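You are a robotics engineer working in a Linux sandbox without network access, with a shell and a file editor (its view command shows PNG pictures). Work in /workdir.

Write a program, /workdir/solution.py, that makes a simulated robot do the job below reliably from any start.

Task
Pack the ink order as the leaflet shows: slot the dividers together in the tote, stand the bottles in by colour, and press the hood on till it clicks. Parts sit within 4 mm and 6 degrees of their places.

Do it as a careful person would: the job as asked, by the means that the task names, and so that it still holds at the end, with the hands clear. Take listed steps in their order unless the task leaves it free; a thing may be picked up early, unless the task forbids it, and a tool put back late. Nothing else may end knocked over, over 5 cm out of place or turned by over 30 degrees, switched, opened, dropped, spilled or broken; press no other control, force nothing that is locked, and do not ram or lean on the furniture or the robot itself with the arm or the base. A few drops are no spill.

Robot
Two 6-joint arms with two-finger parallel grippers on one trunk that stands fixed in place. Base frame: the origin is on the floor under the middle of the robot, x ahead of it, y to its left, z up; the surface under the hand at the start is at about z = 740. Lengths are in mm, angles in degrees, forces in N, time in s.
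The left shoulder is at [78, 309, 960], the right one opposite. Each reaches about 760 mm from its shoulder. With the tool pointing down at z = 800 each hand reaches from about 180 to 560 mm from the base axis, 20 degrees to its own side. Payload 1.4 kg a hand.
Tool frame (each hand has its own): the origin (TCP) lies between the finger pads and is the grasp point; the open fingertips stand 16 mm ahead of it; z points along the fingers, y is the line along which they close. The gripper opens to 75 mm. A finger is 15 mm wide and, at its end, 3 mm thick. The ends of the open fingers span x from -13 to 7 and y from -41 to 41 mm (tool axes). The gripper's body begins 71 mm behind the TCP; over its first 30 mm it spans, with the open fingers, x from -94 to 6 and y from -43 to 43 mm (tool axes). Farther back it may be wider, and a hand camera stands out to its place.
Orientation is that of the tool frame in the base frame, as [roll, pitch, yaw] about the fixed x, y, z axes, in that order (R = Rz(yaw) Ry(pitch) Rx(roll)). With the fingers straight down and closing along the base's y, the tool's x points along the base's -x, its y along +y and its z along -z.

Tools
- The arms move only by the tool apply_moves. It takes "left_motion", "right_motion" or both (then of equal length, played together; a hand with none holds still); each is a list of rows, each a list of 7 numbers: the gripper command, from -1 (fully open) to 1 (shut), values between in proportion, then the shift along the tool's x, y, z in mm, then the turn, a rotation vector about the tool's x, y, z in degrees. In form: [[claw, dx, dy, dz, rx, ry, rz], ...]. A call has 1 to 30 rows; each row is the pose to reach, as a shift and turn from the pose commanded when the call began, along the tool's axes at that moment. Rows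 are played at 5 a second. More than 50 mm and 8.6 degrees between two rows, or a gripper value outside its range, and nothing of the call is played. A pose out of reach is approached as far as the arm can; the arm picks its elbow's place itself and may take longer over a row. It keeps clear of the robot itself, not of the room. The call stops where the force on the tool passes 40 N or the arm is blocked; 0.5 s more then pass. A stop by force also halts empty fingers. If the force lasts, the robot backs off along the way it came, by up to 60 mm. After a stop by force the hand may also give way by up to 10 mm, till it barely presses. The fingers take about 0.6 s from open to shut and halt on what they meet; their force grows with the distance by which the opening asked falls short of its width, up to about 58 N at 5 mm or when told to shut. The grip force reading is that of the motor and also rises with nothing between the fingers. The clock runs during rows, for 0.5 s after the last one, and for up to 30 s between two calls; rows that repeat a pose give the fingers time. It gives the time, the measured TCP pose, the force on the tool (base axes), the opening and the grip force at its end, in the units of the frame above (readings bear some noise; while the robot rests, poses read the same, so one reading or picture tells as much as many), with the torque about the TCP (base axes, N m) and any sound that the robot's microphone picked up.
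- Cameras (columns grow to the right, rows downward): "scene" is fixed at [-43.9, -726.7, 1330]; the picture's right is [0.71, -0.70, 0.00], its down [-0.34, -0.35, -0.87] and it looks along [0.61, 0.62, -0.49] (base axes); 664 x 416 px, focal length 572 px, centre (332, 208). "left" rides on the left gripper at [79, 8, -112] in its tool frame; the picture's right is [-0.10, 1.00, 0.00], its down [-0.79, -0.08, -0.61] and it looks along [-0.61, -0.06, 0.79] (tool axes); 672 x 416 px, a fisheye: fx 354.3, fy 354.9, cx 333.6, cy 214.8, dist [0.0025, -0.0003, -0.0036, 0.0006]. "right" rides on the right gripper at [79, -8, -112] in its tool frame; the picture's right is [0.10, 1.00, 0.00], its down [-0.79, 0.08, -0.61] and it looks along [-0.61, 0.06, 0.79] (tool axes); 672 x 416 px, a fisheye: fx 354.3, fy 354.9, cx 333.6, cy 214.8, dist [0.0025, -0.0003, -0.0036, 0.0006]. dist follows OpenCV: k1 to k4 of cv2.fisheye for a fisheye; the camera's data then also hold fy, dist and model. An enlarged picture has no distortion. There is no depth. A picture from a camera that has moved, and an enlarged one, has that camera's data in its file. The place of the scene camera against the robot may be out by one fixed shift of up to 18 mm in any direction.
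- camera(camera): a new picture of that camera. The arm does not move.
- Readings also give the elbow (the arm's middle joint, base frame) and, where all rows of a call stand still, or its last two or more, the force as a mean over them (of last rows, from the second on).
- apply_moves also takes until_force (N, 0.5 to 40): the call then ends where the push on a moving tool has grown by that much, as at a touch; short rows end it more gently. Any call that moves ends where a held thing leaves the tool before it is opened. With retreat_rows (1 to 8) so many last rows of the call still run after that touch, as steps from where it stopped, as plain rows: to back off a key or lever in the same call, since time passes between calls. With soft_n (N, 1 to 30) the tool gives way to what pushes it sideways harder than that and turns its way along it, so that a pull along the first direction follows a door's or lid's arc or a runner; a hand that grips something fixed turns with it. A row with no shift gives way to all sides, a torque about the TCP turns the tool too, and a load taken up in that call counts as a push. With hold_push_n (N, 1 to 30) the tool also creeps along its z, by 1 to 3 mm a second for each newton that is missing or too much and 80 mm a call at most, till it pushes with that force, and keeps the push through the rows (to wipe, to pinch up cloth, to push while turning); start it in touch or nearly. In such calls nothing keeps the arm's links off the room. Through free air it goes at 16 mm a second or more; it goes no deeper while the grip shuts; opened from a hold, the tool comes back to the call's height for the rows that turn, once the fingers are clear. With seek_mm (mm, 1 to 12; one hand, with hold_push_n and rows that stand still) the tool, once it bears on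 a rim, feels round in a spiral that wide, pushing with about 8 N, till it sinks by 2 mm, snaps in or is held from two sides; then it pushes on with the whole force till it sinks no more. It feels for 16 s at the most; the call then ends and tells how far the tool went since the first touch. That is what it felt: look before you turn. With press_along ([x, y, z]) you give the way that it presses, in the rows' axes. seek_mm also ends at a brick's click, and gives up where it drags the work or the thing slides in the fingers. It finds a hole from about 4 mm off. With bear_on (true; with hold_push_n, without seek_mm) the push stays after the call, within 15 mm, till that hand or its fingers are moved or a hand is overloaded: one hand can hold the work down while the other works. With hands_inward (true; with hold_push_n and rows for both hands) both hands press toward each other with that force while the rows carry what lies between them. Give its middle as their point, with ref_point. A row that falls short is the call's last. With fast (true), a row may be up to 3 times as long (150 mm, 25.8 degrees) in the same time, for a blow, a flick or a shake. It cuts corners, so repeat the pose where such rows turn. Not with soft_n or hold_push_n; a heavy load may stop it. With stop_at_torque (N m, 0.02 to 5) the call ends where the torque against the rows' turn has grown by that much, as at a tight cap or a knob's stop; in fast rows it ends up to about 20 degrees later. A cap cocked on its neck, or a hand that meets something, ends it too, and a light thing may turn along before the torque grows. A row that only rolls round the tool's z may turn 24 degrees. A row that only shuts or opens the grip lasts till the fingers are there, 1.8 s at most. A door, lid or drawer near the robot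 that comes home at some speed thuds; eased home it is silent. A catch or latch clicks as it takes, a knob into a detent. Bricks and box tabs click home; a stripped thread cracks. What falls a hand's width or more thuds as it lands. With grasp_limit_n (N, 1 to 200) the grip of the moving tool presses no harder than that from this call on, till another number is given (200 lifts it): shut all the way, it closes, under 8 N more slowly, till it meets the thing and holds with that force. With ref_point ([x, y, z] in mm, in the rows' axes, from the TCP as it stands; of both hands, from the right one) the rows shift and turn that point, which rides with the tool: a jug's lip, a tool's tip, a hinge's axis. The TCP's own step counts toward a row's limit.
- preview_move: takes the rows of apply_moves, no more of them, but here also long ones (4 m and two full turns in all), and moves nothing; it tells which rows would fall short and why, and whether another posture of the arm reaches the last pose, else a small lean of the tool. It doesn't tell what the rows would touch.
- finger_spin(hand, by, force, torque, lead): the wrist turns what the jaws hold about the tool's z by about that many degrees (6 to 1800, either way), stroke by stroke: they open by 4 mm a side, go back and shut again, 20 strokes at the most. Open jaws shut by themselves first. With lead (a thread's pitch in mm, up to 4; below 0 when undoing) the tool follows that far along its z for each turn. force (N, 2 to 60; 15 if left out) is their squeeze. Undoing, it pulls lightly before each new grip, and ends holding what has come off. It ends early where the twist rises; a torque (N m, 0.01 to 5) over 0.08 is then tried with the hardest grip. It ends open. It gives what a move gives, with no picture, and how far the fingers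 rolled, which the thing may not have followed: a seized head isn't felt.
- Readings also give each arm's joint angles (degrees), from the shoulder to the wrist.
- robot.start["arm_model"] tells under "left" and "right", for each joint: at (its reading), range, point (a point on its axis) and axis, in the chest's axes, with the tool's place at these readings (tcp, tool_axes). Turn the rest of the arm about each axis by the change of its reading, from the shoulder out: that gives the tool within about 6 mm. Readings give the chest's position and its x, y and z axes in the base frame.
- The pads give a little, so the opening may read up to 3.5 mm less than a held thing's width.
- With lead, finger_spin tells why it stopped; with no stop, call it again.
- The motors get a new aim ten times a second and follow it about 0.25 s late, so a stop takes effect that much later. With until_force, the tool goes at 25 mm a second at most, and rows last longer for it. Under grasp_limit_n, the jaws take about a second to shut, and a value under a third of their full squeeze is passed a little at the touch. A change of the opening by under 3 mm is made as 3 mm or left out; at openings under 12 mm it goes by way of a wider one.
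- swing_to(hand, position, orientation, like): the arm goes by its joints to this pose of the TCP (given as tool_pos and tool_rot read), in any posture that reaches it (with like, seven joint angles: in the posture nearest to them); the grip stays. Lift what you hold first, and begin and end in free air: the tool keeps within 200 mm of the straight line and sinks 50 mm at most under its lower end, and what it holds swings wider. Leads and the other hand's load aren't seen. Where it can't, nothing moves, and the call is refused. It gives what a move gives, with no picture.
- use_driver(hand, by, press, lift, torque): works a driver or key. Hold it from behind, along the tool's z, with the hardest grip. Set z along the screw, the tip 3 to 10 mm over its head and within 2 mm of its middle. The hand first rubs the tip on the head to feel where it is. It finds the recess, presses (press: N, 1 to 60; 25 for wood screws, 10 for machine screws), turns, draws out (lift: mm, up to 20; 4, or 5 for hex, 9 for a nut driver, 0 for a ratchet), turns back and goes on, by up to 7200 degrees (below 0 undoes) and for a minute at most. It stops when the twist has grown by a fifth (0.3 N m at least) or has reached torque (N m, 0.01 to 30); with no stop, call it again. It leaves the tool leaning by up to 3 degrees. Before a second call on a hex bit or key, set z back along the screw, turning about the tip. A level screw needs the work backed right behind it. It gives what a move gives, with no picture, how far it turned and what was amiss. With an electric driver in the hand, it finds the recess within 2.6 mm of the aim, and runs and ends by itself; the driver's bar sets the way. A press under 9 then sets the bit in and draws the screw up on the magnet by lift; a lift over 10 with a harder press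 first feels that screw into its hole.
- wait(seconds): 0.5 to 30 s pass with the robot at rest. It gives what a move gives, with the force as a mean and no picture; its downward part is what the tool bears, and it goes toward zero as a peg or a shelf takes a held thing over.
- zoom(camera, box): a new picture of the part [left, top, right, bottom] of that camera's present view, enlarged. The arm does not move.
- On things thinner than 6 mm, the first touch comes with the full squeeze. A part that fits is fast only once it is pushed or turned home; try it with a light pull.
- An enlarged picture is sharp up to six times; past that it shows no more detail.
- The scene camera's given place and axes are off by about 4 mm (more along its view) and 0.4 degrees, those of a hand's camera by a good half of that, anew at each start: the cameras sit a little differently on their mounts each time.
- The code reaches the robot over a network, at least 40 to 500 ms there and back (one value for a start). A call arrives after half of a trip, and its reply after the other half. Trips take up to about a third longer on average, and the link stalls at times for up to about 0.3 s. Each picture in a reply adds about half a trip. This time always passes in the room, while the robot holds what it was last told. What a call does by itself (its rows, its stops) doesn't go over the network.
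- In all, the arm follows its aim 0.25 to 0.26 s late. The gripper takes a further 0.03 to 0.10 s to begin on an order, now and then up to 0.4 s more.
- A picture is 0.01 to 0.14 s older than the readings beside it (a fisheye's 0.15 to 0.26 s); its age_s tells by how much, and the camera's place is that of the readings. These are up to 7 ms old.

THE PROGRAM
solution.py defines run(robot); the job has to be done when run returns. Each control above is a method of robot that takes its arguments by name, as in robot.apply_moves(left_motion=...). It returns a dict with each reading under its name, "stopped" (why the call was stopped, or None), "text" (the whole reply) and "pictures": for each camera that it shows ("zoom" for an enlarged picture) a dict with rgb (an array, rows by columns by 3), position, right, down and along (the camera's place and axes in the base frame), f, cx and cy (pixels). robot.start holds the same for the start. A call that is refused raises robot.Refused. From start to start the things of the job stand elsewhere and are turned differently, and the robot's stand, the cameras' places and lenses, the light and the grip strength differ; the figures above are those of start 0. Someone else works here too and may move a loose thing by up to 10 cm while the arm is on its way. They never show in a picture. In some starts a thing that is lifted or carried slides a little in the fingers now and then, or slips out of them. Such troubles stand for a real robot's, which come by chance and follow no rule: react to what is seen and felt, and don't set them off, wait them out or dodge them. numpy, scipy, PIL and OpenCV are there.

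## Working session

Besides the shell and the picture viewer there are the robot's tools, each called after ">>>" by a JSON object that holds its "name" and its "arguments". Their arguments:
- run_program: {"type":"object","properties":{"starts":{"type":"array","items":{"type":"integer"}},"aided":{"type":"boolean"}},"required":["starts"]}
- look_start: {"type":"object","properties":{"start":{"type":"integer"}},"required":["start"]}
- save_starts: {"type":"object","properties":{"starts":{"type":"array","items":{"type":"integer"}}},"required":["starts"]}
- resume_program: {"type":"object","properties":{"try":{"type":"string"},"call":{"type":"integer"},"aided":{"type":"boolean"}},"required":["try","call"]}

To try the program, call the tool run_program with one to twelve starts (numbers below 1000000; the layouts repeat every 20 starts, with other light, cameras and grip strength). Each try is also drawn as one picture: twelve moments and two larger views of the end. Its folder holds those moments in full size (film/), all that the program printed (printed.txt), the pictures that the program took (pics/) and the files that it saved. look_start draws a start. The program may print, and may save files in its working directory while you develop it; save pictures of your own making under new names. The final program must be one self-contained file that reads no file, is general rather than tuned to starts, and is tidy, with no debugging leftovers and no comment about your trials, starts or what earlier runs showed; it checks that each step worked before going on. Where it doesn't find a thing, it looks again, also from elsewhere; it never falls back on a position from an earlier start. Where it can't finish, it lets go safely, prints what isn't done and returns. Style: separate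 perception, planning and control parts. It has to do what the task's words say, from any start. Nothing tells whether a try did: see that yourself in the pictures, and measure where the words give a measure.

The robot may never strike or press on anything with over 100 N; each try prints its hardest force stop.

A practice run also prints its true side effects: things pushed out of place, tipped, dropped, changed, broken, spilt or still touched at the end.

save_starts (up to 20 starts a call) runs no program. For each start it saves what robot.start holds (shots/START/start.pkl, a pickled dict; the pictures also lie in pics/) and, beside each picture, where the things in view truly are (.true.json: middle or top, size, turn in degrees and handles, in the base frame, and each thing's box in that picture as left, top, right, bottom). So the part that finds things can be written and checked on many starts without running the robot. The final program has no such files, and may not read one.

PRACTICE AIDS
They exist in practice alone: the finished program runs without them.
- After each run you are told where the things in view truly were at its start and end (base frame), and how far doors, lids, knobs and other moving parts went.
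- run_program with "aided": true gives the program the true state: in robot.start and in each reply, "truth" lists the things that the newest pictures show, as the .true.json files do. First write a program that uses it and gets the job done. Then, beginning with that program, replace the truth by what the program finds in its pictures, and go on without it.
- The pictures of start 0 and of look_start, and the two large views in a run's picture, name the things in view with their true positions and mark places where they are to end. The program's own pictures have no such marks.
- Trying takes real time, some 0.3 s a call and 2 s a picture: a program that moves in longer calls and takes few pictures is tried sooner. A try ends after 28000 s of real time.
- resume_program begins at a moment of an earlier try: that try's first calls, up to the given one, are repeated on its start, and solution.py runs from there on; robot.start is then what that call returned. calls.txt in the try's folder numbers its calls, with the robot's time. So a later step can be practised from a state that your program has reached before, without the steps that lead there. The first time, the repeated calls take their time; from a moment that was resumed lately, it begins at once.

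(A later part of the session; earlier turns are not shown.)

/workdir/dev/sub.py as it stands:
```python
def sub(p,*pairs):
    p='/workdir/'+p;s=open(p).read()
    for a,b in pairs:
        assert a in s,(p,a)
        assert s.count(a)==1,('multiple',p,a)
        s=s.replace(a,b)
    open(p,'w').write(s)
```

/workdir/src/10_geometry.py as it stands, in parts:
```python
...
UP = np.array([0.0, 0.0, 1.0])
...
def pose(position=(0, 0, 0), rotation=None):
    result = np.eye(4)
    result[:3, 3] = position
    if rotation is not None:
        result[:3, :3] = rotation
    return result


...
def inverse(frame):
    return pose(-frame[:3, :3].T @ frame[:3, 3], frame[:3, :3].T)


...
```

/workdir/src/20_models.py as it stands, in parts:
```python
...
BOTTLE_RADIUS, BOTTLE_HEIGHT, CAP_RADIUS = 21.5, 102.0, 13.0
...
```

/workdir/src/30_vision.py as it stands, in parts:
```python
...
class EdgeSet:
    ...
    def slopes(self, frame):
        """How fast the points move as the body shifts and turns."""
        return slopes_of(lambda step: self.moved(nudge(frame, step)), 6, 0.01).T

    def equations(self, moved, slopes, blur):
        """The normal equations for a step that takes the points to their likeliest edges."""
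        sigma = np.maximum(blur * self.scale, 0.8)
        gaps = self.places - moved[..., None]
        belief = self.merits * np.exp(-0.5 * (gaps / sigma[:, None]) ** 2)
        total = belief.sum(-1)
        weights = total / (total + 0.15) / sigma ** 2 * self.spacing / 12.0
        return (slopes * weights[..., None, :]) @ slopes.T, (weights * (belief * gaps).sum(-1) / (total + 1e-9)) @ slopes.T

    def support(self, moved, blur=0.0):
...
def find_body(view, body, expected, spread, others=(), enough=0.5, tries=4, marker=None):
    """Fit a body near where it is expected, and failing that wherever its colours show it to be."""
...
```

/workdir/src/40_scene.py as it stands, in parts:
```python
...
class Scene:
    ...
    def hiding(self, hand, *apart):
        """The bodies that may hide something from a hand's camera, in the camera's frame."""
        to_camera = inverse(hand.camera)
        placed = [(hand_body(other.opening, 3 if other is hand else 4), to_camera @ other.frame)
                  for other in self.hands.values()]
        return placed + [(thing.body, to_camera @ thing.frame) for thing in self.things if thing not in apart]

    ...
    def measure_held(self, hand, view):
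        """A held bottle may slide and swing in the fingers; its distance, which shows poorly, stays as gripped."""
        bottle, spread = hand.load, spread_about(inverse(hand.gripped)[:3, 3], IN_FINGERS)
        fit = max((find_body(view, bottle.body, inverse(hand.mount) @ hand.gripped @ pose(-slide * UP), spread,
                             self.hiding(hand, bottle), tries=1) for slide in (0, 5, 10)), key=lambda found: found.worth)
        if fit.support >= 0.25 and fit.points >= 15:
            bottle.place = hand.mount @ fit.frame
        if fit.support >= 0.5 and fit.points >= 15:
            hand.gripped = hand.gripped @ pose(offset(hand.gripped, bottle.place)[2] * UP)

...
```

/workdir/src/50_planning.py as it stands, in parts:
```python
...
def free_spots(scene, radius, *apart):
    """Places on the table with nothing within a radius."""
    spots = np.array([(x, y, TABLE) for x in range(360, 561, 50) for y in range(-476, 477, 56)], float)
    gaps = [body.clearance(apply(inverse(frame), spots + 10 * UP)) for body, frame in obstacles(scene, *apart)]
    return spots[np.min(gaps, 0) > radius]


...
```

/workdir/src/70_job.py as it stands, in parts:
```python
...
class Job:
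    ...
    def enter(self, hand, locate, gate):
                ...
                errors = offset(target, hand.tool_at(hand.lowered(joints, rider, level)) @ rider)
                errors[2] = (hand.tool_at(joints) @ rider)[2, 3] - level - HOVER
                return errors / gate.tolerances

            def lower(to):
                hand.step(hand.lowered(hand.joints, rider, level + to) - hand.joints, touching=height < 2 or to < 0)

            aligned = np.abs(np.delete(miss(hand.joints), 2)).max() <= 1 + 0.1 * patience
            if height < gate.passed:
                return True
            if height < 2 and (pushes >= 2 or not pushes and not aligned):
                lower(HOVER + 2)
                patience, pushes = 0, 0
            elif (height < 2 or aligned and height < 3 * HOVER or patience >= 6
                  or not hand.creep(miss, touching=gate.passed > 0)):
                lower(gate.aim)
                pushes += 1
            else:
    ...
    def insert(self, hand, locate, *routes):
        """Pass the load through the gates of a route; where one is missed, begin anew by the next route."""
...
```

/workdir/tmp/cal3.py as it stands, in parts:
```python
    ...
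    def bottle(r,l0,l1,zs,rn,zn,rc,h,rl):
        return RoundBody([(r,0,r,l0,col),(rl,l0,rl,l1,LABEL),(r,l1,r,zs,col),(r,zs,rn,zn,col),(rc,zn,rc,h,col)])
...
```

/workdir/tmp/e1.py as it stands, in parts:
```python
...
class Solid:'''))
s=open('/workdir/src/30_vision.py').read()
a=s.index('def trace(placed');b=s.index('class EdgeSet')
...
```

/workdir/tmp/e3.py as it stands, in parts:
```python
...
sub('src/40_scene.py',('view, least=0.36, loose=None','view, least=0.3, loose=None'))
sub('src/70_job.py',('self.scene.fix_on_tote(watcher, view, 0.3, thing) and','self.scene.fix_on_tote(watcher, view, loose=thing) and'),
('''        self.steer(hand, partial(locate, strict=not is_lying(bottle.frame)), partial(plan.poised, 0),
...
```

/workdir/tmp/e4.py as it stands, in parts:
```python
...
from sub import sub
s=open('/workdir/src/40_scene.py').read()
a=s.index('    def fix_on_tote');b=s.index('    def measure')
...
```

```bash
cd /workdir && cat src/50_planning.py
```

```text
# =============================================================================
# Planning: grasps, clearances and paths.
# =============================================================================

AMPLE = 30.0            # a clearance beyond which more makes no difference
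FINGER_CREDIT = 9.0     # the fingers may come this much closer to things than the rest of the hand
RELAY_COST = 45.0       # of setting a bottle down on its way
MISS_COST = 150.0       # of a grasp like one that has failed
BOTTLE_HANDS = {"right": 0, "left": 8}      # the cost of using each hand for a bottle
DIVIDER_OPENING, BOTTLE_OPENING, NARROW_OPENING, WIDE_OPENING, HOOD_OPENING = 18.0, 44.0, 38.0, 58.0, 36.0
TRUNK_FRONT = 200.0     # the tool stays ahead of this
# Changes of the joints that arch a path upward and tuck it in toward the shoulder, the smallest first.
DETOURS = sorted((np.array([0, -arch - tuck, 1.8 * tuck, -0.8 * tuck, 0, 0])
                  for tuck in (0, 6, 12, 20, 30) for arch in (0, 2, 4, 7, 10, 14)), key=lambda change: -change[1])


def obstacles(scene, *apart):
    """What a hand must keep clear of, as (body, pose) pairs."""
    placed = [(thing.hull, thing.frame) for thing in scene.things if thing not in apart]
    return placed + [(LEAFLET_HULL, scene.tote.frame), (TRUNK_HULL, np.eye(4))]


def partner_body(hand):
    return hand_body(hand.partner.opening, 10), hand.partner.frame


def clearance(frames, points, placed):
    """For each pose, the least distance of the points that ride on it from the table and the bodies."""
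    frames = np.asarray(frames)
    cloud = (points @ frames[:, :3, :3].transpose(0, 2, 1) + frames[:, None, :3, 3]).reshape(-1, 3)
    least = np.minimum(cloud[:, 2] - TABLE, AMPLE)
    for body, frame in placed:
        local = apply(inverse(frame), cloud)
        near = np.all((local > body.corners.min(0) - AMPLE) & (local < body.corners.max(0) + AMPLE), 1)
        if near.any():
            least[near] = np.minimum(least[near], body.clearance(local[near]))
    return least.reshape(len(frames), -1).min(1)


def hand_clearance(tools, opening, placed):
    fingers, rest = hand_probes(opening)
    return np.minimum(clearance(tools, fingers, placed) + FINGER_CREDIT, clearance(tools, rest, placed))


def within_reach(hand, tool, pivot, most=40):
    """The joints for a pose, tipped toward the robot about a pivot if it is out of reach, and that tip."""
    outward = unit((tool[:3, 3] - hand.linkage.points[0]) * [1, 1, 0])
    tips = np.arange(0, most + 0.1, 0.5)
    joints, room = hand.joints_for([turned_about(tool, pivot, tip * np.cross(outward, UP)) for tip in tips])
    first = np.flatnonzero(room >= 1)
    return (joints[first[0]], tips[first[0]]) if len(first) else (None, np.inf)


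def straight_path(hand, *goals, pivot=(0, 0, 0), step=10.0):
    """Joints along straight lines of the tool; pivot is in the tool frame."""
    tools = []
    for start, goal in zip((hand.frame, *goals), goals):
        change = offset(start, goal)
        count = int(max(np.linalg.norm(change[:3]), 3 * np.linalg.norm(change[3:])) / step) + 1
        tools += [nudge(start, change * share) for share in np.arange(1, count + 1) / count]
    path = [within_reach(hand, tool, apply(tool, pivot))[0] for tool in tools]
    if any(joints is None for joints in path):
        raise Failure(f"the {hand.side} hand cannot reach there")


def free_path(scene, hand, goal_joints):
    """Joints from here to the goal, by the least detour that clears the things."""
    start, load = hand.joints, hand.load
    placed = obstacles(scene, load) + [partner_body(hand)]
    change = offset(hand.frame, hand.tool_at(goal_joints))
    count = int(max(np.linalg.norm(change[:3]) / 18, np.linalg.norm(change[3:]) / 3.5,
                    np.abs(goal_joints - start).max() / 4)) + 3
    share = np.linspace(0, 1, count + 1)
    progress = (1 - np.cos(np.pi * share)) / 2
    best = (-np.inf, None)
    direct = start + np.outer(progress, goal_joints - start)
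    high = hand.joints_for(pose([400, hand.linkage.points[0, 1], TABLE + 280], tool_rotation(0, 20)))[0]
    upward = [(high - direct) * [0, 1, 1, 1, 1, 0] * part for part in (0.4, 0.7, 1)]
    for detour in DETOURS + upward:
        path = direct + np.minimum(1, 1.3 * np.sin(np.pi * share))[:, None] * detour
        if hand.linkage.room(path).min() < min(hand.linkage.room(direct).min(), 0):
            continue
        tools = np.array([hand.tool_at(joints) for joints in path])
        gaps = np.minimum(hand_clearance(tools, hand.opening, placed), tools[:, 0, 3] - TRUNK_FRONT)
        if load is not None:
            gaps = np.minimum(gaps, clearance(tools @ load.place, surface_points(load.hull), placed))
        wanted = np.minimum(22, np.minimum(gaps[0] - 2 + 90 * progress, gaps[-1] - 2 + 90 * (1 - progress)))
        shortfall = np.min(gaps - wanted)
        if shortfall >= 0:
            return path[1:]
        if shortfall > best[0]:
            best = (shortfall, path[1:])
    if best[0] < -16:
        raise Failure(f"the {hand.side} hand has no free way")
    return best[1]


def surface_points(body):
    return np.vstack([body.corners, Body.outline(body, None, 15.0)[0]])


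@dataclass
class End:
    """Where a thing is taken from or put: the poses that will do, each with its cost."""
    thing: object
    options: list
    top: float              # the hand must also reach the thing with its origin at this height
    others: tuple = ()      # obstacles besides the things


@dataclass
class Transfer:
    """One hand's way of taking a thing from where it is to a goal."""
    cost: float = np.inf
    hand: object = None
    thing: object = None
    source: np.ndarray = None   # the thing's pose, among those that look the same
    grip: np.ndarray = None     # the tool's pose in the thing's frame
    goal: np.ndarray = None
    opening: float = 0.0

    def poised(self, distance):
        """The tool's pose some way short of its grip on the thing."""
        tool = self.thing.frame @ self.grip
        return shifted(tool, distance * unit(UP - tool[:3, 1] * tool[2, 1]))

    def keep_turn(self, anchor):
        """Of the thing's newly measured pose, keep only where one of its points is."""
        shift = apply(self.thing.frame, anchor) - apply(self.source, anchor)
        self.thing.move_to(shifted(self.source, shift), self.thing.holder)


def alike(frame, yaws, cost=0.0):
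    return [(nudge(frame, [0, 0, 0, 0, 0, yaw]), cost) for yaw in yaws]


def rate_end(scene, hand, end, grips, opening):
    """For each grip the cost of the best option, by the room to move and to things, and that option."""
    frames, costs = (np.array(column) for column in zip(*end.options))
    tools = frames[:, None] @ np.array([grip for grip, _ in grips])
    raised = tools.copy()
    raised[..., 2, 3] += end.top - frames[:, None, 2, 3]
    joints, room = hand.joints_for(tools)
    room = np.minimum(room, hand.joints_for(raised)[1])
    gaps = np.zeros_like(room)
    if (room >= 1).any():
        gaps[room >= 1] = hand_clearance(tools[room >= 1], opening, [*obstacles(scene, end.thing), *end.others])
    misses = sum(np.abs((tools - missed) / [0.25, 0.25, 0.25, 25]).max((2, 3)) < 1 for missed in scene.misses)
    costs = (costs[:, None] + MISS_COST * misses + np.where(gaps < 5, np.inf, 0.35 * np.maximum(24 - gaps, 0) ** 2)
             + 0.15 * np.maximum(22 - room, 0) ** 2
             + 0.04 * np.abs(joints[..., 5]) + 0.1 * np.abs(joints[..., 4] - 90))
    return costs.min(0), frames[costs.argmin(0)]


def plan_transfers(scene, hand_costs, sources, goals, grips, opening):
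    """For each source and each goal the cheapest transfer; the grips come with their costs."""
    table = [[Transfer() for _ in goals] for _ in sources]
    for side, hand_cost in hand_costs.items():
        hand = scene.hands[side]
        rated = [[rate_end(scene, hand, end, grips, opening) for end in ends] for ends in (sources, goals)]
        for (i, (taking, taken)), (j, (putting, put)) in itertools.product(*map(enumerate, rated)):
            costs = hand_cost + taking + putting + [cost for _, cost in grips]
            k = costs.argmin()
            if costs[k] < table[i][j].cost:
                table[i][j] = Transfer(costs[k], hand, sources[i].thing, taken[k], grips[k][0], put[k], opening)
    return table


def cheapest(*rows):
    return min(itertools.chain(*rows), key=lambda transfer: transfer.cost, default=Transfer())


def plan_route(scene, sources, stops, goals, hold, *relay_holds):
    """A bottle's transfer to a goal, or first to a stop on the table if that is better.

    A hold is a list of grips and the opening for them.
    """
    transfers = partial(plan_transfers, scene, BOTTLE_HANDS)
    direct = cheapest(*transfers(sources, goals, *hold))
    if direct.cost < RELAY_COST + 40:
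        return direct
    onward = [cheapest(row).cost + RELAY_COST for row in transfers(stops, goals, *hold)]
    return cheapest([direct], *([replace(first, cost=first.cost + rest) for first, rest in zip(row, onward)]
                                for way in (hold, *relay_holds) for row in transfers(sources, stops, *way)))


def free_spots(scene, radius, *apart):
    """Places on the table with nothing within a radius."""
    spots = np.array([(x, y, TABLE) for x in range(360, 561, 50) for y in range(-476, 477, 56)], float)
    gaps = [body.clearance(apply(inverse(frame), spots + 10 * UP)) for body, frame in obstacles(scene, *apart)]
    return spots[np.min(gaps, 0) > radius]


def plan_set_down(scene, hand):
    """A pose on the table for what a hand holds."""
    load = hand.load
    spots = free_spots(scene, np.linalg.norm(load.hull.corners[:, :2], axis=1).max() + 25, load)
    frames = [lying(spot + BOTTLE_RADIUS * UP, heading) @ upright([0, 0, -50], side) for spot in spots
              for heading in range(0, 360, 30) for side in (0, 180)] if load.colour in BOTTLES else []
    options = [(frame, 500) for frame in frames] + [option for spot in spots for option in alike(
        pose(spot), range(0, 360, 15), 0.1 * np.linalg.norm(spot - load.middle))]
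    if options:
        costs, goals = rate_end(scene, hand, End(load, options, TABLE + 50), [(inverse(load.place), 0)], hand.opening)
        if np.isfinite(costs[0]):
            return goals[0]
    raise Failure(f"there is no place to set the {load.name} down")


def plan_divider(scene, dividers, seat, length):
    """A divider is gripped on its top edge between the slots, by fingers that lean along it.

    Far away it may be let go once it is in its guides, and go in leaning toward the robot.
    """
    spots = {LONG: {-85: 12, -70: 9, -25: 0, -12: 3, 0: 8, 12: 3, 25: 0}, SHORT: {-60: 11, -50: 9, -3: 0}}[length]
    grips = [(pose([x, 0, DIVIDER_HEIGHT - 10], tool_rotation(0, lean)), cost + 0.5 * abs(lean - 20))
             for x, cost in spots.items() for lean in np.arange(5, 71, 2.5)]
    endings = [(0, 0, 0), (18, 0, 20), (34, 0, 30)]
    if length == LONG:
        endings += [(42, 0, 36)] + [(45, s * roll, 36 + 5 * roll) for roll in (4, 8, 10, 12) for s in (-1, 1)]
    options = [(frame @ pose([0, 0, height], turn([roll, 0, 0])), cost) for height, roll, cost in endings
               for frame, _ in alike(scene.tote.frame @ seat, (0, 180))]
    goal = End(None, options, TABLE + (TOTE_RIM if length == LONG else DIVIDER_TOP) + 5)
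    sources = [End(divider, alike(divider.frame, (0, 180)), divider.frame[2, 3] + 20) for divider in dividers]
    return cheapest(*plan_transfers(scene, {"left": 0, "right": 25}, sources, [goal], grips, DIVIDER_OPENING))


def standing_end(bottle, position, yaws=range(-90, 91, 10)):
    in_tote = position[2] > TABLE + TOTE_FLOOR / 2 and (bottle is None or bottle.holder is not None)
    return End(bottle, alike(pose(position), yaws), TABLE + (DIVIDER_TOP + 10 if in_tote else 20))


def lying_end(bottle, middle, heading, cost=0.0):
    options = [(lying(middle, heading) @ upright(-BOTTLE_HULL.middle, side + roll), cost + 0.01 * roll ** 2)
               for side in (0, 180) for roll in range(-36, 37, 12)]
    return End(bottle, options, middle[2] + 40)


CAP_GRIPS = [(pose(CAP_CENTRE + 3 * UP, tool_rotation(0, lean)), 0.025 * (lean - 20) ** 2)
             for lean in np.arange(10, 61, 2.5)]
SIDE_GRIPS = [(pose(CAP_CENTRE, tool_rotation(0, lean)) @ pose([0, 0, -7]), 0.1 * abs(lean - 60))
              for lean in (*range(-65, -34, 5), *range(35, 126, 5))]
BODY_GRIPS = [(pose([0, 0, z], tool_rotation(0, lean)) @ pose([0, 0, -6]), 40 + 0.2 * abs(lean - 110) + abs(z - 36))
              for z in (12, 36) for lean in range(70, 156, 7)]


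def plan_bottle(scene, bottles, cells):
    """The next move of a standing bottle, toward the cell that is hardest to reach."""
    sources = [standing_end(bottle, bottle.frame[:3, 3]) for bottle in bottles]
    goals = [standing_end(None, apply(scene.tote.frame, cell)) for cell in cells]
    for goal in goals:
        goal.thing = next((bottle for bottle in bottles if bottle.holder is scene.tote), None)
    table = plan_transfers(scene, BOTTLE_HANDS, sources, goals, CAP_GRIPS, BOTTLE_OPENING)
    hardest = np.argmax([cheapest(column).cost for column in zip(*table)])
    stops = [standing_end(None, spot) for spot in free_spots(scene, BOTTLE_RADIUS + 28)]
    return plan_route(scene, sources, stops, [goals[hardest]], (CAP_GRIPS, BOTTLE_OPENING))


def plan_centring(scene, bottle):
    """A grip on a bottle that stays in its cell."""
    end = standing_end(bottle, bottle.frame[:3, 3])
    return cheapest(*plan_transfers(scene, BOTTLE_HANDS, [end], [end], CAP_GRIPS, BOTTLE_OPENING))


def plan_raising(scene, bottle):
    """A lying bottle is gripped across its cap and stood up, or first laid down where that can be done."""
    heading = np.degrees(np.arctan2(bottle.frame[1, 2], bottle.frame[0, 2]))
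    goals = [replace(standing_end(None, spot, range(-180, 180, 15)), thing=bottle)
             for spot in free_spots(scene, BOTTLE_RADIUS + 28, bottle)]
    spots = sorted(free_spots(scene, BOTTLE_HEIGHT / 2 + 25, bottle), key=lambda spot: np.linalg.norm(spot - bottle.middle))
    stops = [lying_end(bottle, spot + BOTTLE_RADIUS * UP, way, 3 * rank)
             for rank, spot in enumerate(spots[:14]) for way in range(-90, 91, 45)]
    return plan_route(scene, [lying_end(bottle, bottle.middle, heading)], stops, goals,
                      (SIDE_GRIPS, NARROW_OPENING), (BODY_GRIPS, WIDE_OPENING))


def plan_clearing(scene, bottle):
    """Take the nearest standing bottle that can be moved away from one that cannot be got at."""
    def distance(position):
        return np.linalg.norm(position[:2] - apply(bottle.frame, CAP_CENTRE)[:2])

    near = sorted((other for other in scene.bottles() if other.holder is None and other is not bottle
                   and not is_lying(other.frame) and distance(other.middle) < 170), key=lambda b: distance(b.middle))
    goals = [standing_end(None, spot) for spot in free_spots(scene, BOTTLE_RADIUS + 28) if distance(spot) > 190]
    sources = [standing_end(other, other.frame[:3, 3]) for other in near]
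    table = plan_transfers(scene, BOTTLE_HANDS, sources, goals, CAP_GRIPS, BOTTLE_OPENING)
    return next((plan for plan in map(cheapest, table) if plan.hand), Transfer())


def plan_hood(scene):
    """The hood is gripped across its handle, by fingers that lean along it."""
    grips = [(pose([x, 0, HOOD_SIZE[2] + 18], tool_rotation(0, lean)), 0.4 * abs(x) + 0.5 * abs(lean - 15))
             for x in (0, -10, -18) for lean in np.arange(5, 76, 2.5)]
    source = End(scene.hood, alike(scene.hood.frame, (0, 180)), scene.hood.frame[2, 3] + 30)
    goal = End(scene.hood, alike(scene.tote.frame @ HOOD_SEAT, (0, 180)), TABLE + TOTE_FLOOR + BOTTLE_HEIGHT + 14)
    return cheapest(*plan_transfers(scene, {"left": 0, "right": 8}, [source], [goal], grips, HOOD_OPENING))


def plan_press(scene, hands, point, others=()):
    """One of the hands, and its pose with the shut fingertips on a point."""
    grips = [(pose(rotation=tool_rotation(0, lean)) @ pose(-FINGERTIP), abs(lean - 10.0))
             for lean in np.arange(5, 51, 2.5)]
    end = End(None, alike(pose(point + 10 * UP), np.arange(-60, 61, 5)), point[2] + 25, others)
    best = cheapest(*plan_transfers(scene, {hand.side: 0 for hand in hands}, [end], [end], grips, 0))
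    if best.hand is None:
        raise Failure("no hand can press there")
    return best.hand, shifted(best.goal @ best.grip, -10 * UP)


@dataclass
class Gate:
    """A level that a point of a thing has to pass on its way in; poses are in the tote's frame."""
    key: list               # that point, in the thing's frame
    goal: np.ndarray        # the thing's pose as it passes
    tolerances: list = ()   # of its shift and turn about the point; the third is for the hovering height
    way: list = ()          # or else the poses by which it feels its way through
    aim: float = -7.0       # the height to go for
    passed: float = -2.0    # the height that counts as through


def divider_gates(seat, length, roll):
    """A divider goes in with its front raised and a little ahead, is drawn back to the wall, and is levelled."""
    end = length / 2

    def tipped(along, ahead, level, tip):
        lifted = seat @ pose([ahead + along, 0, level - TOTE_FLOOR], turn([roll, 0, 0]) @ turn([0, -tip, 0]))
        return lifted @ pose([-along, 0, 0])

    if length == LONG:
        first = Gate([-end, 0, 0], tipped(-end, 3, TOTE_RIM, 4), [2, 1.5, 3, 2, 1.3, 0.9])
        stations = [(-4, 3, 3.2), (-3, -7, 0.5) if abs(roll) > 5 else (-3, -12, 1)]
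    else:
        first = Gate([0, 0, 0], tipped(0, 4.5, DIVIDER_TOP, 5.5), [2.5, 1.5, 3, 1.5, 2, 1.5])
        stations = [(4, 4, 5), (-4, 2, 4.5), (-3, -14, 2)]
    way = [tipped(end, ahead, TOTE_RIM + level, tip) for ahead, level, tip in stations]
    return [first, Gate([end, 0, 0], tipped(end, 0, TOTE_RIM, 0), way=way)]


def mouth_gate(seat):
    return Gate([0, 0, 0], shifted(seat, DIVIDER_HEIGHT * UP), [1.1, 1.1, 3, 2, 2, 30])


def floor_gate(seat):
    return Gate([0, 0, 0], seat, [1.0, 1.0, 4, 1.2, 1.2, 30], aim=-1.0, passed=3.0)


def hood_gates(seat, corner):
    """The hood goes on with one corner lowered and a little outside, is drawn against the tote, and is levelled."""
    outward = np.array([*corner, 0])
    key = outward * [TOTE_OUTSIDE[1], TOTE_OUTSIDE[0], 0]

    def tipped(outside, level, share):
        shift = outside * outward + (level + TOTE_RIM - TOTE_FLANGE) * UP
        return seat @ pose(key + shift, turn(share * np.cross(UP, outward * [4.7, 6.7, 0]))) @ pose(-key)

    stations = [(4.5, -12, 1), (-3.5, -13, 1), (-3, -13.5, 0.35), (-1.5, -14, 0)]
    return [Gate(key, tipped(4.5, 0, 1), [2.5, 2.5, 3, 1.5, 1.5, 1.2]),
            Gate(-key, tipped(0, 0, 0), way=[tipped(*station) for station in stations], passed=-6.0)]


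def plan_hood_routes(scene, hand, seat):
    """The hood's gates for the corners that may go first: those on the hand's side, with room to move, are best."""
    rated = []
    for corner in itertools.product((-1, 1), repeat=2):
        gates = hood_gates(seat, corner)
        frames = scene.tote.frame @ np.array([gates[0].goal, *gates[1].way])
        room = hand.joints_for(frames @ inverse(hand.load.place))[1].min()
        rated.append((room - 3 * corner[0] * (room > 3), gates))
    rated.sort(key=lambda item: -item[0])
    return [gates for rank, (merit, gates) in enumerate(rated[:3]) if merit > 0 or not rank]
```

```bash
cd /workdir && cat src/60_control.py; cat dev/sub.py; cat dev/sum.sh
```

```text
# =============================================================================
# Control: one hand, on joints that are soft, stick and have play.
# =============================================================================

JOINT_SCATTER = np.array([0.12, 0.3, 0.5, 0.2, 0.12, 0.15])     # of the places where the joints stop
STIFFNESS = np.radians([80, 80, 80, 12, 12, 12]) * 1000         # in N mm a degree
SWIVEL_PLAY = 0.3
SHOULDER = np.eye(6)[1]
WIDE_VIEW = [70, 0, 600, 60]


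class Slipped(Failure):
    def __init__(self, thing):
        super().__init__(f"the {thing.name} slipped out of the fingers")
        self.thing = thing


class Trail:
    """Learns how far each joint stops from its aim: a sag, and a dead band against its motion."""

    def __init__(self):
        self.state = np.c_[np.zeros(6), [0.25, 0.85, 0.45, 0.5, 0.42, 0.45]]
        self.doubt = np.array([np.diag([0.1, 0.1]) ** 2] * 6)

    def lead(self, directions):
        return self.state[:, 0] + directions * self.state[:, 1]

    def unsettle(self, by):
        self.doubt[:, 0, 0] += np.square(by)

    def learn(self, lag, directions):
        self.unsettle(0.04)
        for joint in np.flatnonzero(directions):
            slope, doubt = np.array([1, directions[joint]]), self.doubt[joint]
            gain = doubt @ slope / (slope @ doubt @ slope + JOINT_SCATTER[joint] ** 2)
            self.state[joint] += gain * np.clip(lag[joint] - slope @ self.state[joint], -1, 1)
            doubt -= np.outer(gain, slope @ doubt)


class Hand:
    def __init__(self, robot, side, calibration):
        self.robot, self.side, self.calibration = robot, side, calibration
        self.linkage = calibration.linkages[side]
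        self._take(robot.start)
        self.aim, self.aim_known = self.read, True
        self.mount = self.stated_mount = inverse(self.read) @ View(robot.start["pictures"][side]).camera
        self.trail = Trail()
        self.play = 0.0                 # where the first joint stands in its play
        self.stuck = np.zeros(6)        # the ways that joints failed to go at the last step
        self.claw, self.load, self.partner = -1.0, None, None
        self.gripped = None             # the load's pose in the hand as the fingers closed
        self.heard = ""

    @property
    def frame(self):
        return self.tool_at(self.joints)

    @property
    def camera(self):
        return self.frame @ self.mount

    def tool_at(self, joints):
        return self.calibration.tool(self.side, joints)

    def joints_for(self, tools):
        return self.calibration.joints(self.side, tools)

    def _take(self, reply):
        angles = Rotation.from_euler("xyz", reply[f"{self.side}_tool_rot"], degrees=True)
        self.read = pose(reply[f"{self.side}_tool_pos"], angles.as_matrix())
        self.joints = self.linkage.solve(self.read)[0]
        self.opening = float(reply[f"{self.side}_grip_width"])
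        self.force = np.array(reply[f"{self.side}_wrist_force"], float)
        self.reply = reply

    def _call(self, control, **arguments):
        try:
            reply = control(**arguments)
        except self.robot.Refused as refusal:
            raise Failure(f"the robot refused a call: {refusal}") from refusal
        self.heard += "".join(line for line in reply["text"].splitlines() if line.startswith("heard"))
        return reply

    def look(self, points=None):
        """A picture of the whole view below the fingers, or an enlarged one of some points."""
        box = WIDE_VIEW if points is None else self._box(points)
        return View(self._call(self.robot.zoom, camera=self.side, box=box)["pictures"]["zoom"])

    def _box(self, points):
        lens = View(self.robot.start["pictures"][self.side])
        seen = apply(inverse(self.camera), points)
        flat = seen[:, :2] / np.maximum(seen[:, 2:], 1)
        middle, half = (flat.min(0) + flat.max(0)) / 2, np.ptp(flat, axis=0).max() / 2 + 0.03
        left, right = lens.project([[middle[0] + s * half, middle[1], 1] for s in (-1, 1)])
        row = (left[1] + right[1]) / 2
        if half > 0.9 or row < 10 or left[0] < 0 or right[0] > lens.size[0]:
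            return WIDE_VIEW
        return [int(left[0]), int(row) - 10, int(right[0]), int(row) + 10]

    def _play(self, aims):
        """Send the joints' aims, a row each.  Tells why the call stopped, if it did."""
        poses = [self.linkage.forward(aim)[0] for aim in aims]
        before, rows = self.joints, []
        for target in poses:
            start = rows[-1] if rows else self.aim
            change = offset(start, target)
            count = int(max(np.linalg.norm(change[:3]) / 45, np.linalg.norm(change[3:]) / 8)) + 1
            rows += [nudge(start, change * (k + 1) / count) for k in range(count)]
        stopped = None
        while rows and not stopped:
            batch, rows = rows[:30], rows[30:]
            motion = [[self.claw, *map(float, offset(self.aim, row))] for row in batch]
            reply = self._call(self.robot.apply_moves, **{f"{self.side}_motion": motion})
            for hand in (self, self.partner):
                hand._take(reply)
            stopped = self.reply["stopped"]
            if stopped or "out of reach" in self.reply["text"]:
                self.aim, self.aim_known = self.read, False
            else:
                self.aim = batch[-1]
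        swivel, self.stuck = self.joints[0] - before[0], np.zeros(6)
        self.play = np.clip(self.play + swivel, -SWIVEL_PLAY / 2, SWIVEL_PLAY / 2)
        for hand in (self, self.partner):
            hand.check_load()
        return stopped

    def check_load(self):
        if self.load is not None and self.opening < self.load.width / 3:
            lost, self.load = self.load, None
            lost.move_to(lost.frame)
            raise Slipped(lost)

    def _learn(self, directions):
        if self.aim_known:
            self.trail.learn(self.linkage.solve(self.aim)[0] - self.joints, directions)

    def follow(self, path, touching=False):
        """Go through these joint angles, with each aim led by the joint's dead band."""
        aims, last, directions = [], self.joints, np.zeros(6)
        for joints in path:
            directions = np.clip(directions + (joints - last) / 0.15, -1, 1)
            aims.append(joints + self.trail.lead(directions))
            last = joints
        stopped = self._play(aims + aims[-1:])
        if not touching:
            self._learn(np.trunc(directions))
        return stopped

    def step(self, change, touching=False):
        """Turn some joints a little, and leave the others stuck where they are."""
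        before, directions = self.joints, np.sign(change)
        lead, lag = self.trail.lead(directions), self.linkage.solve(self.aim)[0] - before
        start = before + np.where(self.stuck * directions > 0, directions * np.maximum(directions * lead, directions * lag), lead)
        start[0] += (directions[0] * SWIVEL_PLAY / 2 - self.play) * abs(directions[0])
        count = int(np.abs(change).max() / 0.8) + 1
        self._play([start + change * min(k, count) / count for k in range(1, count + 2)])
        moved = directions * (self.joints - before)
        self.stuck = directions * (moved < 0.4 * np.abs(change))
        if not touching:
            self._learn(directions * (moved > 0.2))

    def creep(self, miss, touching=False):
        """Make miss(joints), a vector of errors in units of their tolerances, smaller.

        Every joint that moves adds some error, so only those move that are worth it.
        Tells whether any did.
        """
        now, slopes = miss(self.joints), slopes_of(lambda change: miss(self.joints + change), 6)
        scatter = np.sum(slopes ** 2, 0) * JOINT_SCATTER ** 2
        best = (np.inf, np.zeros(6))
        for chosen in itertools.product((0, 1), repeat=6):
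            used = slopes * chosen
            change = -np.linalg.solve(used.T @ used + 0.01 * np.eye(6), used.T @ now)
            cost = np.sum((used @ change + now) ** 2) + scatter @ chosen + 0.01 * change @ change
            if cost < best[0] and self.linkage.room(self.joints + change) > -3:
                best = (cost, change)
        if best[1].any():
            self.step(best[1], touching)
        return best[1].any()

    def push(self, joints, force):
        """Bear down with the fingertips in a posture, by aiming each joint beyond it as far as that takes."""
        torques = -force * slopes_of(lambda change: apply(self.tool_at(joints + change), FINGERTIP), 6)[2]
        bend = np.degrees(torques) / STIFFNESS
        start, end = self.linkage.solve(self.aim)[0], joints + bend + self.trail.lead(np.clip(bend, -1, 1))
        count = int(np.abs(end - start).max() / 0.8) + 1
        return self._play([start + (end - start) * min(k, count) / count for k in range(1, count + 4)])

    def lowered(self, joints, rider, height):
        """The joints after the shoulder alone has brought a frame that rides on the tool to a height."""
        here, there = ((self.tool_at(joints + angle * SHOULDER) @ rider)[2, 3] for angle in (0, 1))
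        return joints + SHOULDER * (height - here) / (there - here)

    def set_opening(self, opening):
        self.claw = 1 - 2 * opening / FULL_OPENING
        self._play([self.linkage.solve(self.aim)[0]] * 2)

    def reset_aim(self):
        """After a stop the commanded pose is not known; in free air, command one outright."""
        if not self.aim_known:
            aim, angles = self.read, Rotation.from_matrix(self.read[:3, :3]).as_euler("xyz", degrees=True)
            try:
                self._take(self._call(
                    self.robot.swing_to, hand=self.side, position=aim[:3, 3].tolist(), orientation=angles.tolist(),
                    like=list(map(float, self.reply[f"{self.side}_joint angles"]))))
            except Failure:
                return
            self.aim, self.aim_known = aim, not self.reply["stopped"]
def sub(p,*pairs):
    p='/workdir/'+p;s=open(p).read()
    for a,b in pairs:
        assert a in s,(p,a)
        assert s.count(a)==1,('multiple',p,a)
        s=s.replace(a,b)
    open(p,'w').write(s)
#!/bin/bash
# sum.sh NNN : one line per start
for d in /workdir/runs/$1_start*; do echo "$(basename $d) picks $(grep -c '^== take_.* call' $d/log.txt) presses $(grep -c '^== press' $d/log.txt) feelF $(grep -c 'feel False' $d/log.txt) enterF $(grep -c 'enter False' $d/log.txt) seatF $(grep -c 'seated False' $d/log.txt) steerF $(grep -c 'steer False' $d/log.txt) | $(grep -v '^calls' $d/printed.txt | head -3 | tr '\n' ' ' | cut -c1-150) $(grep '^calls' $d/printed.txt)"; grep -n "stopped" $d/log.txt | sed 's/dq.*\] b/b/' | cut -c1-170; done
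```

```bash
cd /workdir && cat > tmp/e.py <<'E'
import sys; sys.path.insert(0,'dev')
from sub import sub
sub('src/50_planning.py',
 ('''    passed: float = -2.0    # the height that counts as through
''','''    passed: float = -2.0    # the height that counts as through
    slack: float = 0.0      # and how much higher, where two pushes get no farther
'''),
 ('aim=-1.0, passed=3.0)','aim=-1.0, passed=3.0, slack=9.0)'),
 ('''    spots = sorted(free_spots(scene, BOTTLE_HEIGHT / 2 + 25, bottle), key=lambda spot: np.linalg.norm(spot - bottle.middle))
''','''    spots = sorted(free_spots(scene, BOTTLE_HEIGHT / 2 + 25, bottle),
                   key=lambda spot: np.linalg.norm(spot - bottle.middle))
'''))
sub('src/70_job.py',('            if height < gate.passed:\n','            if height < gate.passed + gate.slack * (pushes >= 2):\n'))
sub('src/30_vision.py',('''        return (slopes * weights[..., None, :]) @ slopes.T, (weights * (belief * gaps).sum(-1) / (total + 1e-9)) @ slopes.T
''','''        wanted = (belief * gaps).sum(-1) / (total + 1e-9)
        return (slopes * weights[..., None, :]) @ slopes.T, (weights * wanted) @ slopes.T
'''))
sub('src/40_scene.py',('''        fit = max((find_body(view, bottle.body, inverse(hand.mount) @ hand.gripped @ pose(-slide * UP), spread,
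                             self.hiding(hand, bottle), tries=1) for slide in (0, 5, 10)), key=lambda found: found.worth)
''','''        guesses = [inverse(hand.mount) @ hand.gripped @ pose(-slide * UP) for slide in (0, 5, 10)]
        fit = max((find_body(view, bottle.body, guess, spread, self.hiding(hand, bottle), tries=1)
                   for guess in guesses), key=lambda found: found.worth)
'''))
sub('src/60_control.py',('''        start = before + np.where(self.stuck * directions > 0, directions * np.maximum(directions * lead, directions * lag), lead)
''','''        farther = directions * np.maximum(directions * lead, directions * lag)
        start = before + np.where(self.stuck * directions > 0, farther, lead)
'''))
E
python tmp/e.py && awk 'length>120{print FILENAME": "FNR}' src/*.py; ./mk.sh dev/trace.py; cat dev/trace.py; cat dev/drop.py
```

```text
2473 solution.py


# ---------------- development layer ----------------
import time as _time, traceback as _tb, pickle as _pk
np.set_printoptions(precision=1, suppress=True, linewidth=200)
_S = dict(view=None, n=0, pic=0, t=0, truth=None, calls=0)
_LOG = open("log.txt", "w")
def _p(*a):
    print(*a, file=_LOG, flush=True)
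def _f(v, d=1):
    return "[" + " ".join(f"{x:.{d}f}" for x in np.ravel(v)) + "]"
def _pz(T):
    return _f(np.r_[T[:3, 3], turn_of(T)])
def _overlay(view, placed, tag):
    im = view.rgb[:, :, ::-1]
    if _S.get("oview") is not view:
        _S["oview"], _S["oim"] = view, np.clip(255 * (im / np.percentile(im, 98)) ** 0.8, 0, 255).astype(np.uint8).copy()
        cv2.putText(_S["oim"], str(_S["pic"]), (3, 18), 0, .6, (0, 255, 255), 1, cv2.LINE_AA)
    im = _S["oim"]
    e = EdgeSet(view, placed, 0, 1.5, 4.0); sup = e.support(e.moved(placed[0][1]))
    for p, q in zip(e.pixels, sup):
        cv2.circle(im, tuple(int(round(x)) for x in p * 8), 9, (0, 255, 0) if q > .25 else (0, 0, 255), -1, cv2.LINE_AA, 3)
    cv2.imwrite(f"o{_S['pic']:03d}.jpg", im, [cv2.IMWRITE_JPEG_QUALITY, 88])
def _wrap(owner, name):
    def deco(fn):
        old = owner[name] if isinstance(owner, dict) else getattr(owner, name)
        new = lambda *a, **k: fn(old, *a, **k)
        if isinstance(owner, dict): owner[name] = new
        else: setattr(owner, name, new)
    return deco
_EV = []
_NAMES = {id(HOOD): "hood", id(HANDLE): "handle", **{id(b): "div" for b in DIVIDERS.values()}, **{id(b): "bottle" for b in BOTTLES.values()}}
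@_wrap(globals(), "find_body")
def _(old, view, body, expected, spread, others=(), *a, **k):
    t = _time.process_time(); fit = old(view, body, expected, spread, others, *a, **k)
    _p(f"      fit {_NAMES.get(id(body), 'tote' if body.radius > 150 else 'rack')} s{fit.support:.2f} n{fit.points} d{_f(offset(expected, fit.frame))} {_time.process_time() - t:.1f}s")
    _overlay(view, [(body, fit.frame), *others], "")
    return fit
@_wrap(Hand, "look")
def _(old, self, *a, **k):
    view = old(self, *a, **k); _S["pic"] += 1; _S["calls"] += 1
    _EV.append(("look", self.side, _S["t"], self.joints))
    _p(f"    look {self.side} pic{_S['pic']} f{view.focal[0]:.0f}")
    return view
@_wrap(Hand, "_take")
def _(old, self, reply):
    old(self, reply); _S["t"] = reply.get("t", 0); _S["calls"] += reply is not _S.get('last'); _S['last'] = reply
@_wrap(Hand, "_play")
def _(old, self, aims, **k):
    before = self.joints; stopped = old(self, aims, **k)
    _EV.append(("play", self.side, _S["t"], before, np.array(aims), self.joints, self.reply[self.side + "_joint angles"], self.force, stopped, self.load and self.load.name))
    snd = [l for l in self.reply["text"].split("\n") if any(w in l.lower() for w in ("sound", "heard", "reach", "click", "thud"))]
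    _p(f"    play {self.side} c{_S['calls']} t{_S['t']:.0f} n{len(aims)} dq{_f(self.joints - before, 2)} lag{_f(aims[-1] - self.joints, 2)} b{self.joints[2] - self.linkage.zero[2]:.0f} z{self.frame[2, 3] - TABLE:.1f} F{_f(self.force, 0)} w{self.opening:.1f}", stopped or "", *snd)
    return stopped
@_wrap(Hand, "step")
def _(old, self, change, *a, **k):
    before = self.joints; r = old(self, change, *a, **k)
    _EV.append(("step", self.side, change, self.joints - before, a, k, self.joints[2] - self.linkage.zero[2], self.load and self.load.name))
    _p(f"   step want{_f(change, 2)} got{_f(self.joints - before, 2)}")
    return r
@_wrap(Job, "enter")
def _(old, self, hand, locate, gate):
    def show():
        t = self.tote.frame @ gate.goal @ pose(gate.key); rider = hand.load.place @ pose(gate.key)
        e = offset(t, hand.tool_at(hand.lowered(hand.joints, rider, t[2, 3])) @ rider); e[2] = (hand.frame @ rider)[2, 3] - t[2, 3]
        _p(f"  gate{_f(gate.key, 0)} land{_f(e)}")
    def loc():
        r = locate(); show(); return r
    show(); r = old(self, hand, loc, gate); _p("  enter", r)
    return r
@_wrap(Job, "feel_through")
def _(old, self, hand, locate, gate):
    r = old(self, hand, locate, gate); _p("  feel", r, _f(offset(self.tote.frame @ gate.goal @ pose(gate.key), hand.load.frame @ pose(gate.key)))); return r
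@_wrap(Job, "seated")
def _(old, self, frame, seat):
    r = old(self, frame, seat); _p("  seated", r, _f(offset(self.tote.frame @ seat, frame))); return r
@_wrap(Hand, "push")
def _(old, self, joints, force):
    r = old(self, joints, force); _p(f"  push {force} tip{_f(apply(inverse(self.calibration.tote()) @ self.frame, FINGERTIP))} F{_f(self.force)} dq{_f(self.joints - joints)}"); return r
@_wrap(Job, "watch")
def _(old, self, watcher, thing, *a, **k):
    r = old(self, watcher, thing, *a, **k)
    if thing is self.scene.hood: _p("  hood", _f(offset(self.tote.frame @ HOOD_SEAT, thing.frame)), "in hand", _pz(thing.place))
    return r
@_wrap(Job, "steer")
def _(old, self, hand, locate, goal, *a, **k):
    r = old(self, hand, locate, goal, *a, **k)
    _p(f"  steer {r} left{_f(offset(hand.frame, goal()))}")
    return r
def _plan(r):
    return f"{r.thing.name} {r.hand.side} g{r.grip[0, 3]:.0f} lean{angle_between(r.grip[:3, 2], -UP):.0f} cost{r.cost:.0f} from{_f(r.source[:2, 3], 0)} to{_f(r.goal[:3, 3], 0)} tilt{angle_between(r.goal[:3, 2], UP):.0f}" if r.hand else "none"
@_wrap(globals(), "plan_divider")
def _(old, *a, **k):
    r = old(*a, **k); _p(" plan", _plan(r)); return r
@_wrap(globals(), "plan_bottle")
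def _(old, *a, **k):
    r = old(*a, **k); _p(" plan", _plan(r)); return r
for _n in ("plan_raising", "plan_clearing", "plan_hood", "plan_centring"):
    @_wrap(globals(), _n)
    def _(old, *a, **k):
        r = old(*a, **k); _p(" plan", old.__name__, _plan(r)); return r
@_wrap(Scene, "find_packed")
def _(old, self, *a, **k):
    r = old(self, *a, **k); _p("  packed", *[b.name[:3] + _f(b.place[:3, 3] - min(CELLS[b.colour], key=lambda c: np.linalg.norm(c - b.place[:3, 3]))) for b in self.bottles() if b.holder is self.tote]); return r
_print = print
def print(*a, **k):
    if "file" not in k: _p("!!", *a, f"call {_S['calls']} t {_S['t']:.0f}")
    _print(*a, **k)
@_wrap(Scene, "find_bottles")
def _(old, self, *a, **k):
    r = old(self, *a, **k); _p("  bottles", *[b.name[:3] + "~" * int(is_lying(b.frame)) + _f(b.middle[:2], 0) for b in self.bottles() if b.holder is None], len(self.bottles())); return r
def _step(name):
    @_wrap(Job, name)
    def _(old, self, *a, **k):
        a0 = a; a = [x.thing if isinstance(x, Transfer) else x for x in a]
        _p(f"== {name}", *[getattr(x, "name", x) for x in a if isinstance(x, (int, str, Thing))], f"call {_S['calls']} t {_S['t']:.0f}")
        r = old(self, *a0, **k)
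        for x in a:
            if isinstance(x, Thing): _p(f"== {name} done: {x.name} in tote frame", _pz(inverse(self.tote.frame) @ x.frame), "base", _f(x.frame[:3, 3]))
        return r
for _n in ("survey", "take_divider", "set_divider", "take_bottle", "set_bottle", "set_down", "bear_down", "press_hood", "inspect_cells", "survey_bottles", "let_go", "right_up", "take_hood", "set_hood"):
    _step(_n)
_run = run
def run(robot):
    try:
        _run(robot)
    except Exception:
        _p(_tb.format_exc()); print(_tb.format_exc()[-600:])
    _pk.dump(_EV, open("ev.pkl", "wb"))
    print("calls", _S["calls"], "t", _S["t"], "cpu", round(_time.process_time()))
_SNAP = {}
def _snap(sc):
    c = sc.calibration
    def kind(h): return None if h is None else "tote" if h is sc.tote else "rack" if h is sc.rack else h.side
    return dict(state=c.state.copy(), doubt=c.doubt.copy(), last=dict(c.last),
        hands={k: dict(read=h.read, joints=h.joints, mount=h.mount, opening=h.opening) for k, h in sc.hands.items()},
        things=[(t.name, t.colour, t.place, kind(t.holder), sc.dividers.index(t) if t in sc.dividers else None) for t in sc.things if t is not sc.tote])
@_wrap(Scene, "__init__")
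def _(old, self, *a):
    old(self, *a); _S["scene"] = self
@_wrap(Hand, "look")
def _(old, self, *a, **k):
    v = old(self, *a, **k); _SNAP[_S["pic"]] = (self.side, _snap(_S["scene"])); return v
_run2 = run
def run(robot):
    _run2(robot)
    _pk.dump((_SNAP, {k: v for k, v in robot.start.items() if k != "pictures"}, {k: {a: (b[:1, :1] * 0 + np.zeros_like(b) if a == "rgb" else b) for a, b in v.items()} for k, v in robot.start["pictures"].items()}), open("snap.pkl", "wb"))
_TRUTH = {}
@_wrap(Hand, "_call")
def _(old, self, control, **k):
    r = old(self, control, **k)
    if r.get("truth"): _TRUTH[_S["pic"] + ("zoom" in r["pictures"]), "zoom" in r["pictures"]] = r["truth"]
    return r
@_wrap(Job, "set_bottle")
def _(old, self, hand):
    b = hand.load; r = old(self, hand); _p("  stands", b.name[:3], b.corrections, _f(nearest_cell(b.place)[:2], 0), _f(b.place[:3, 3] - nearest_cell(b.place))); return r
_run3 = run
def run(robot):
    _run3(robot)
    if _TRUTH: _pk.dump(_TRUTH, open("truth.pkl", "wb"))

# ---- dev: topple bottles by dropping them, then stand them up again ----
def _truth(job):
    r = job.right.robot.camera(camera="scene"); return r.get("truth") or []
def _run(robot):
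    job = Job(robot); sc = job.scene; rng = np.random.default_rng(int(abs(robot.start["left_tool_pos"][0] * 977)) % 100000)
    job.persist("survey", job.survey); job.stand(job.left, PARKED)
    for k in range(3):
        def drop():
            job.let_go()
            cands = [b for b in sc.bottles() if b.holder is None and not is_lying(b.frame)]
            b = cands[rng.integers(len(cands))]
            p = plan_bottle(sc, [b], CELLS[BLACK][:2]); job.stand(p.hand.partner, PARKED); job.take_bottle(p); h = p.hand
            goal = turned_about(shifted(h.frame, [*rng.uniform(-25, 25, 2), rng.uniform(-30, 0)]), h.frame[:3, 3], [*rng.normal(0, 9, 2), 0])
            h.follow(straight_path(h, goal)); job.release(h, 60, None); sc.forget(b); robot.wait(seconds=2); job.get_clear(h)
            _p("!! dropped", b.name, _f(b.frame[:3, 3], 0))
        if not job.persist("drop", drop): break
        def stand_up():
            job.let_go(); job.retrying = True; job.stand(job.left, PARKED); job.survey_bottles()
            for _ in range(8):
                down = [b for b in sc.bottles() if is_lying(b.frame)]
                if not down:
                    if len(sc.bottles()) != 12: raise Failure(f"{len(sc.bottles())} bottles")
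                    return
                plans = itertools.chain((plan_raising(sc, b) for b in down), (plan_clearing(sc, b) for b in down))
                p = next((p for p in plans if p.hand), None)
                if p is None: raise Failure("no plan")
                job.stand(p.hand.partner, PARKED); job.take_bottle(p); job.set_down(p.hand, p.goal)
                if p.thing in down: job.stand(job.left, PARKED); job.survey_bottles()
            raise Failure("too many")
        ok = job.persist("stand up", stand_up); print("round", k, ok)
        if not ok: break
    job.persist("withdraw", job.withdraw)
```

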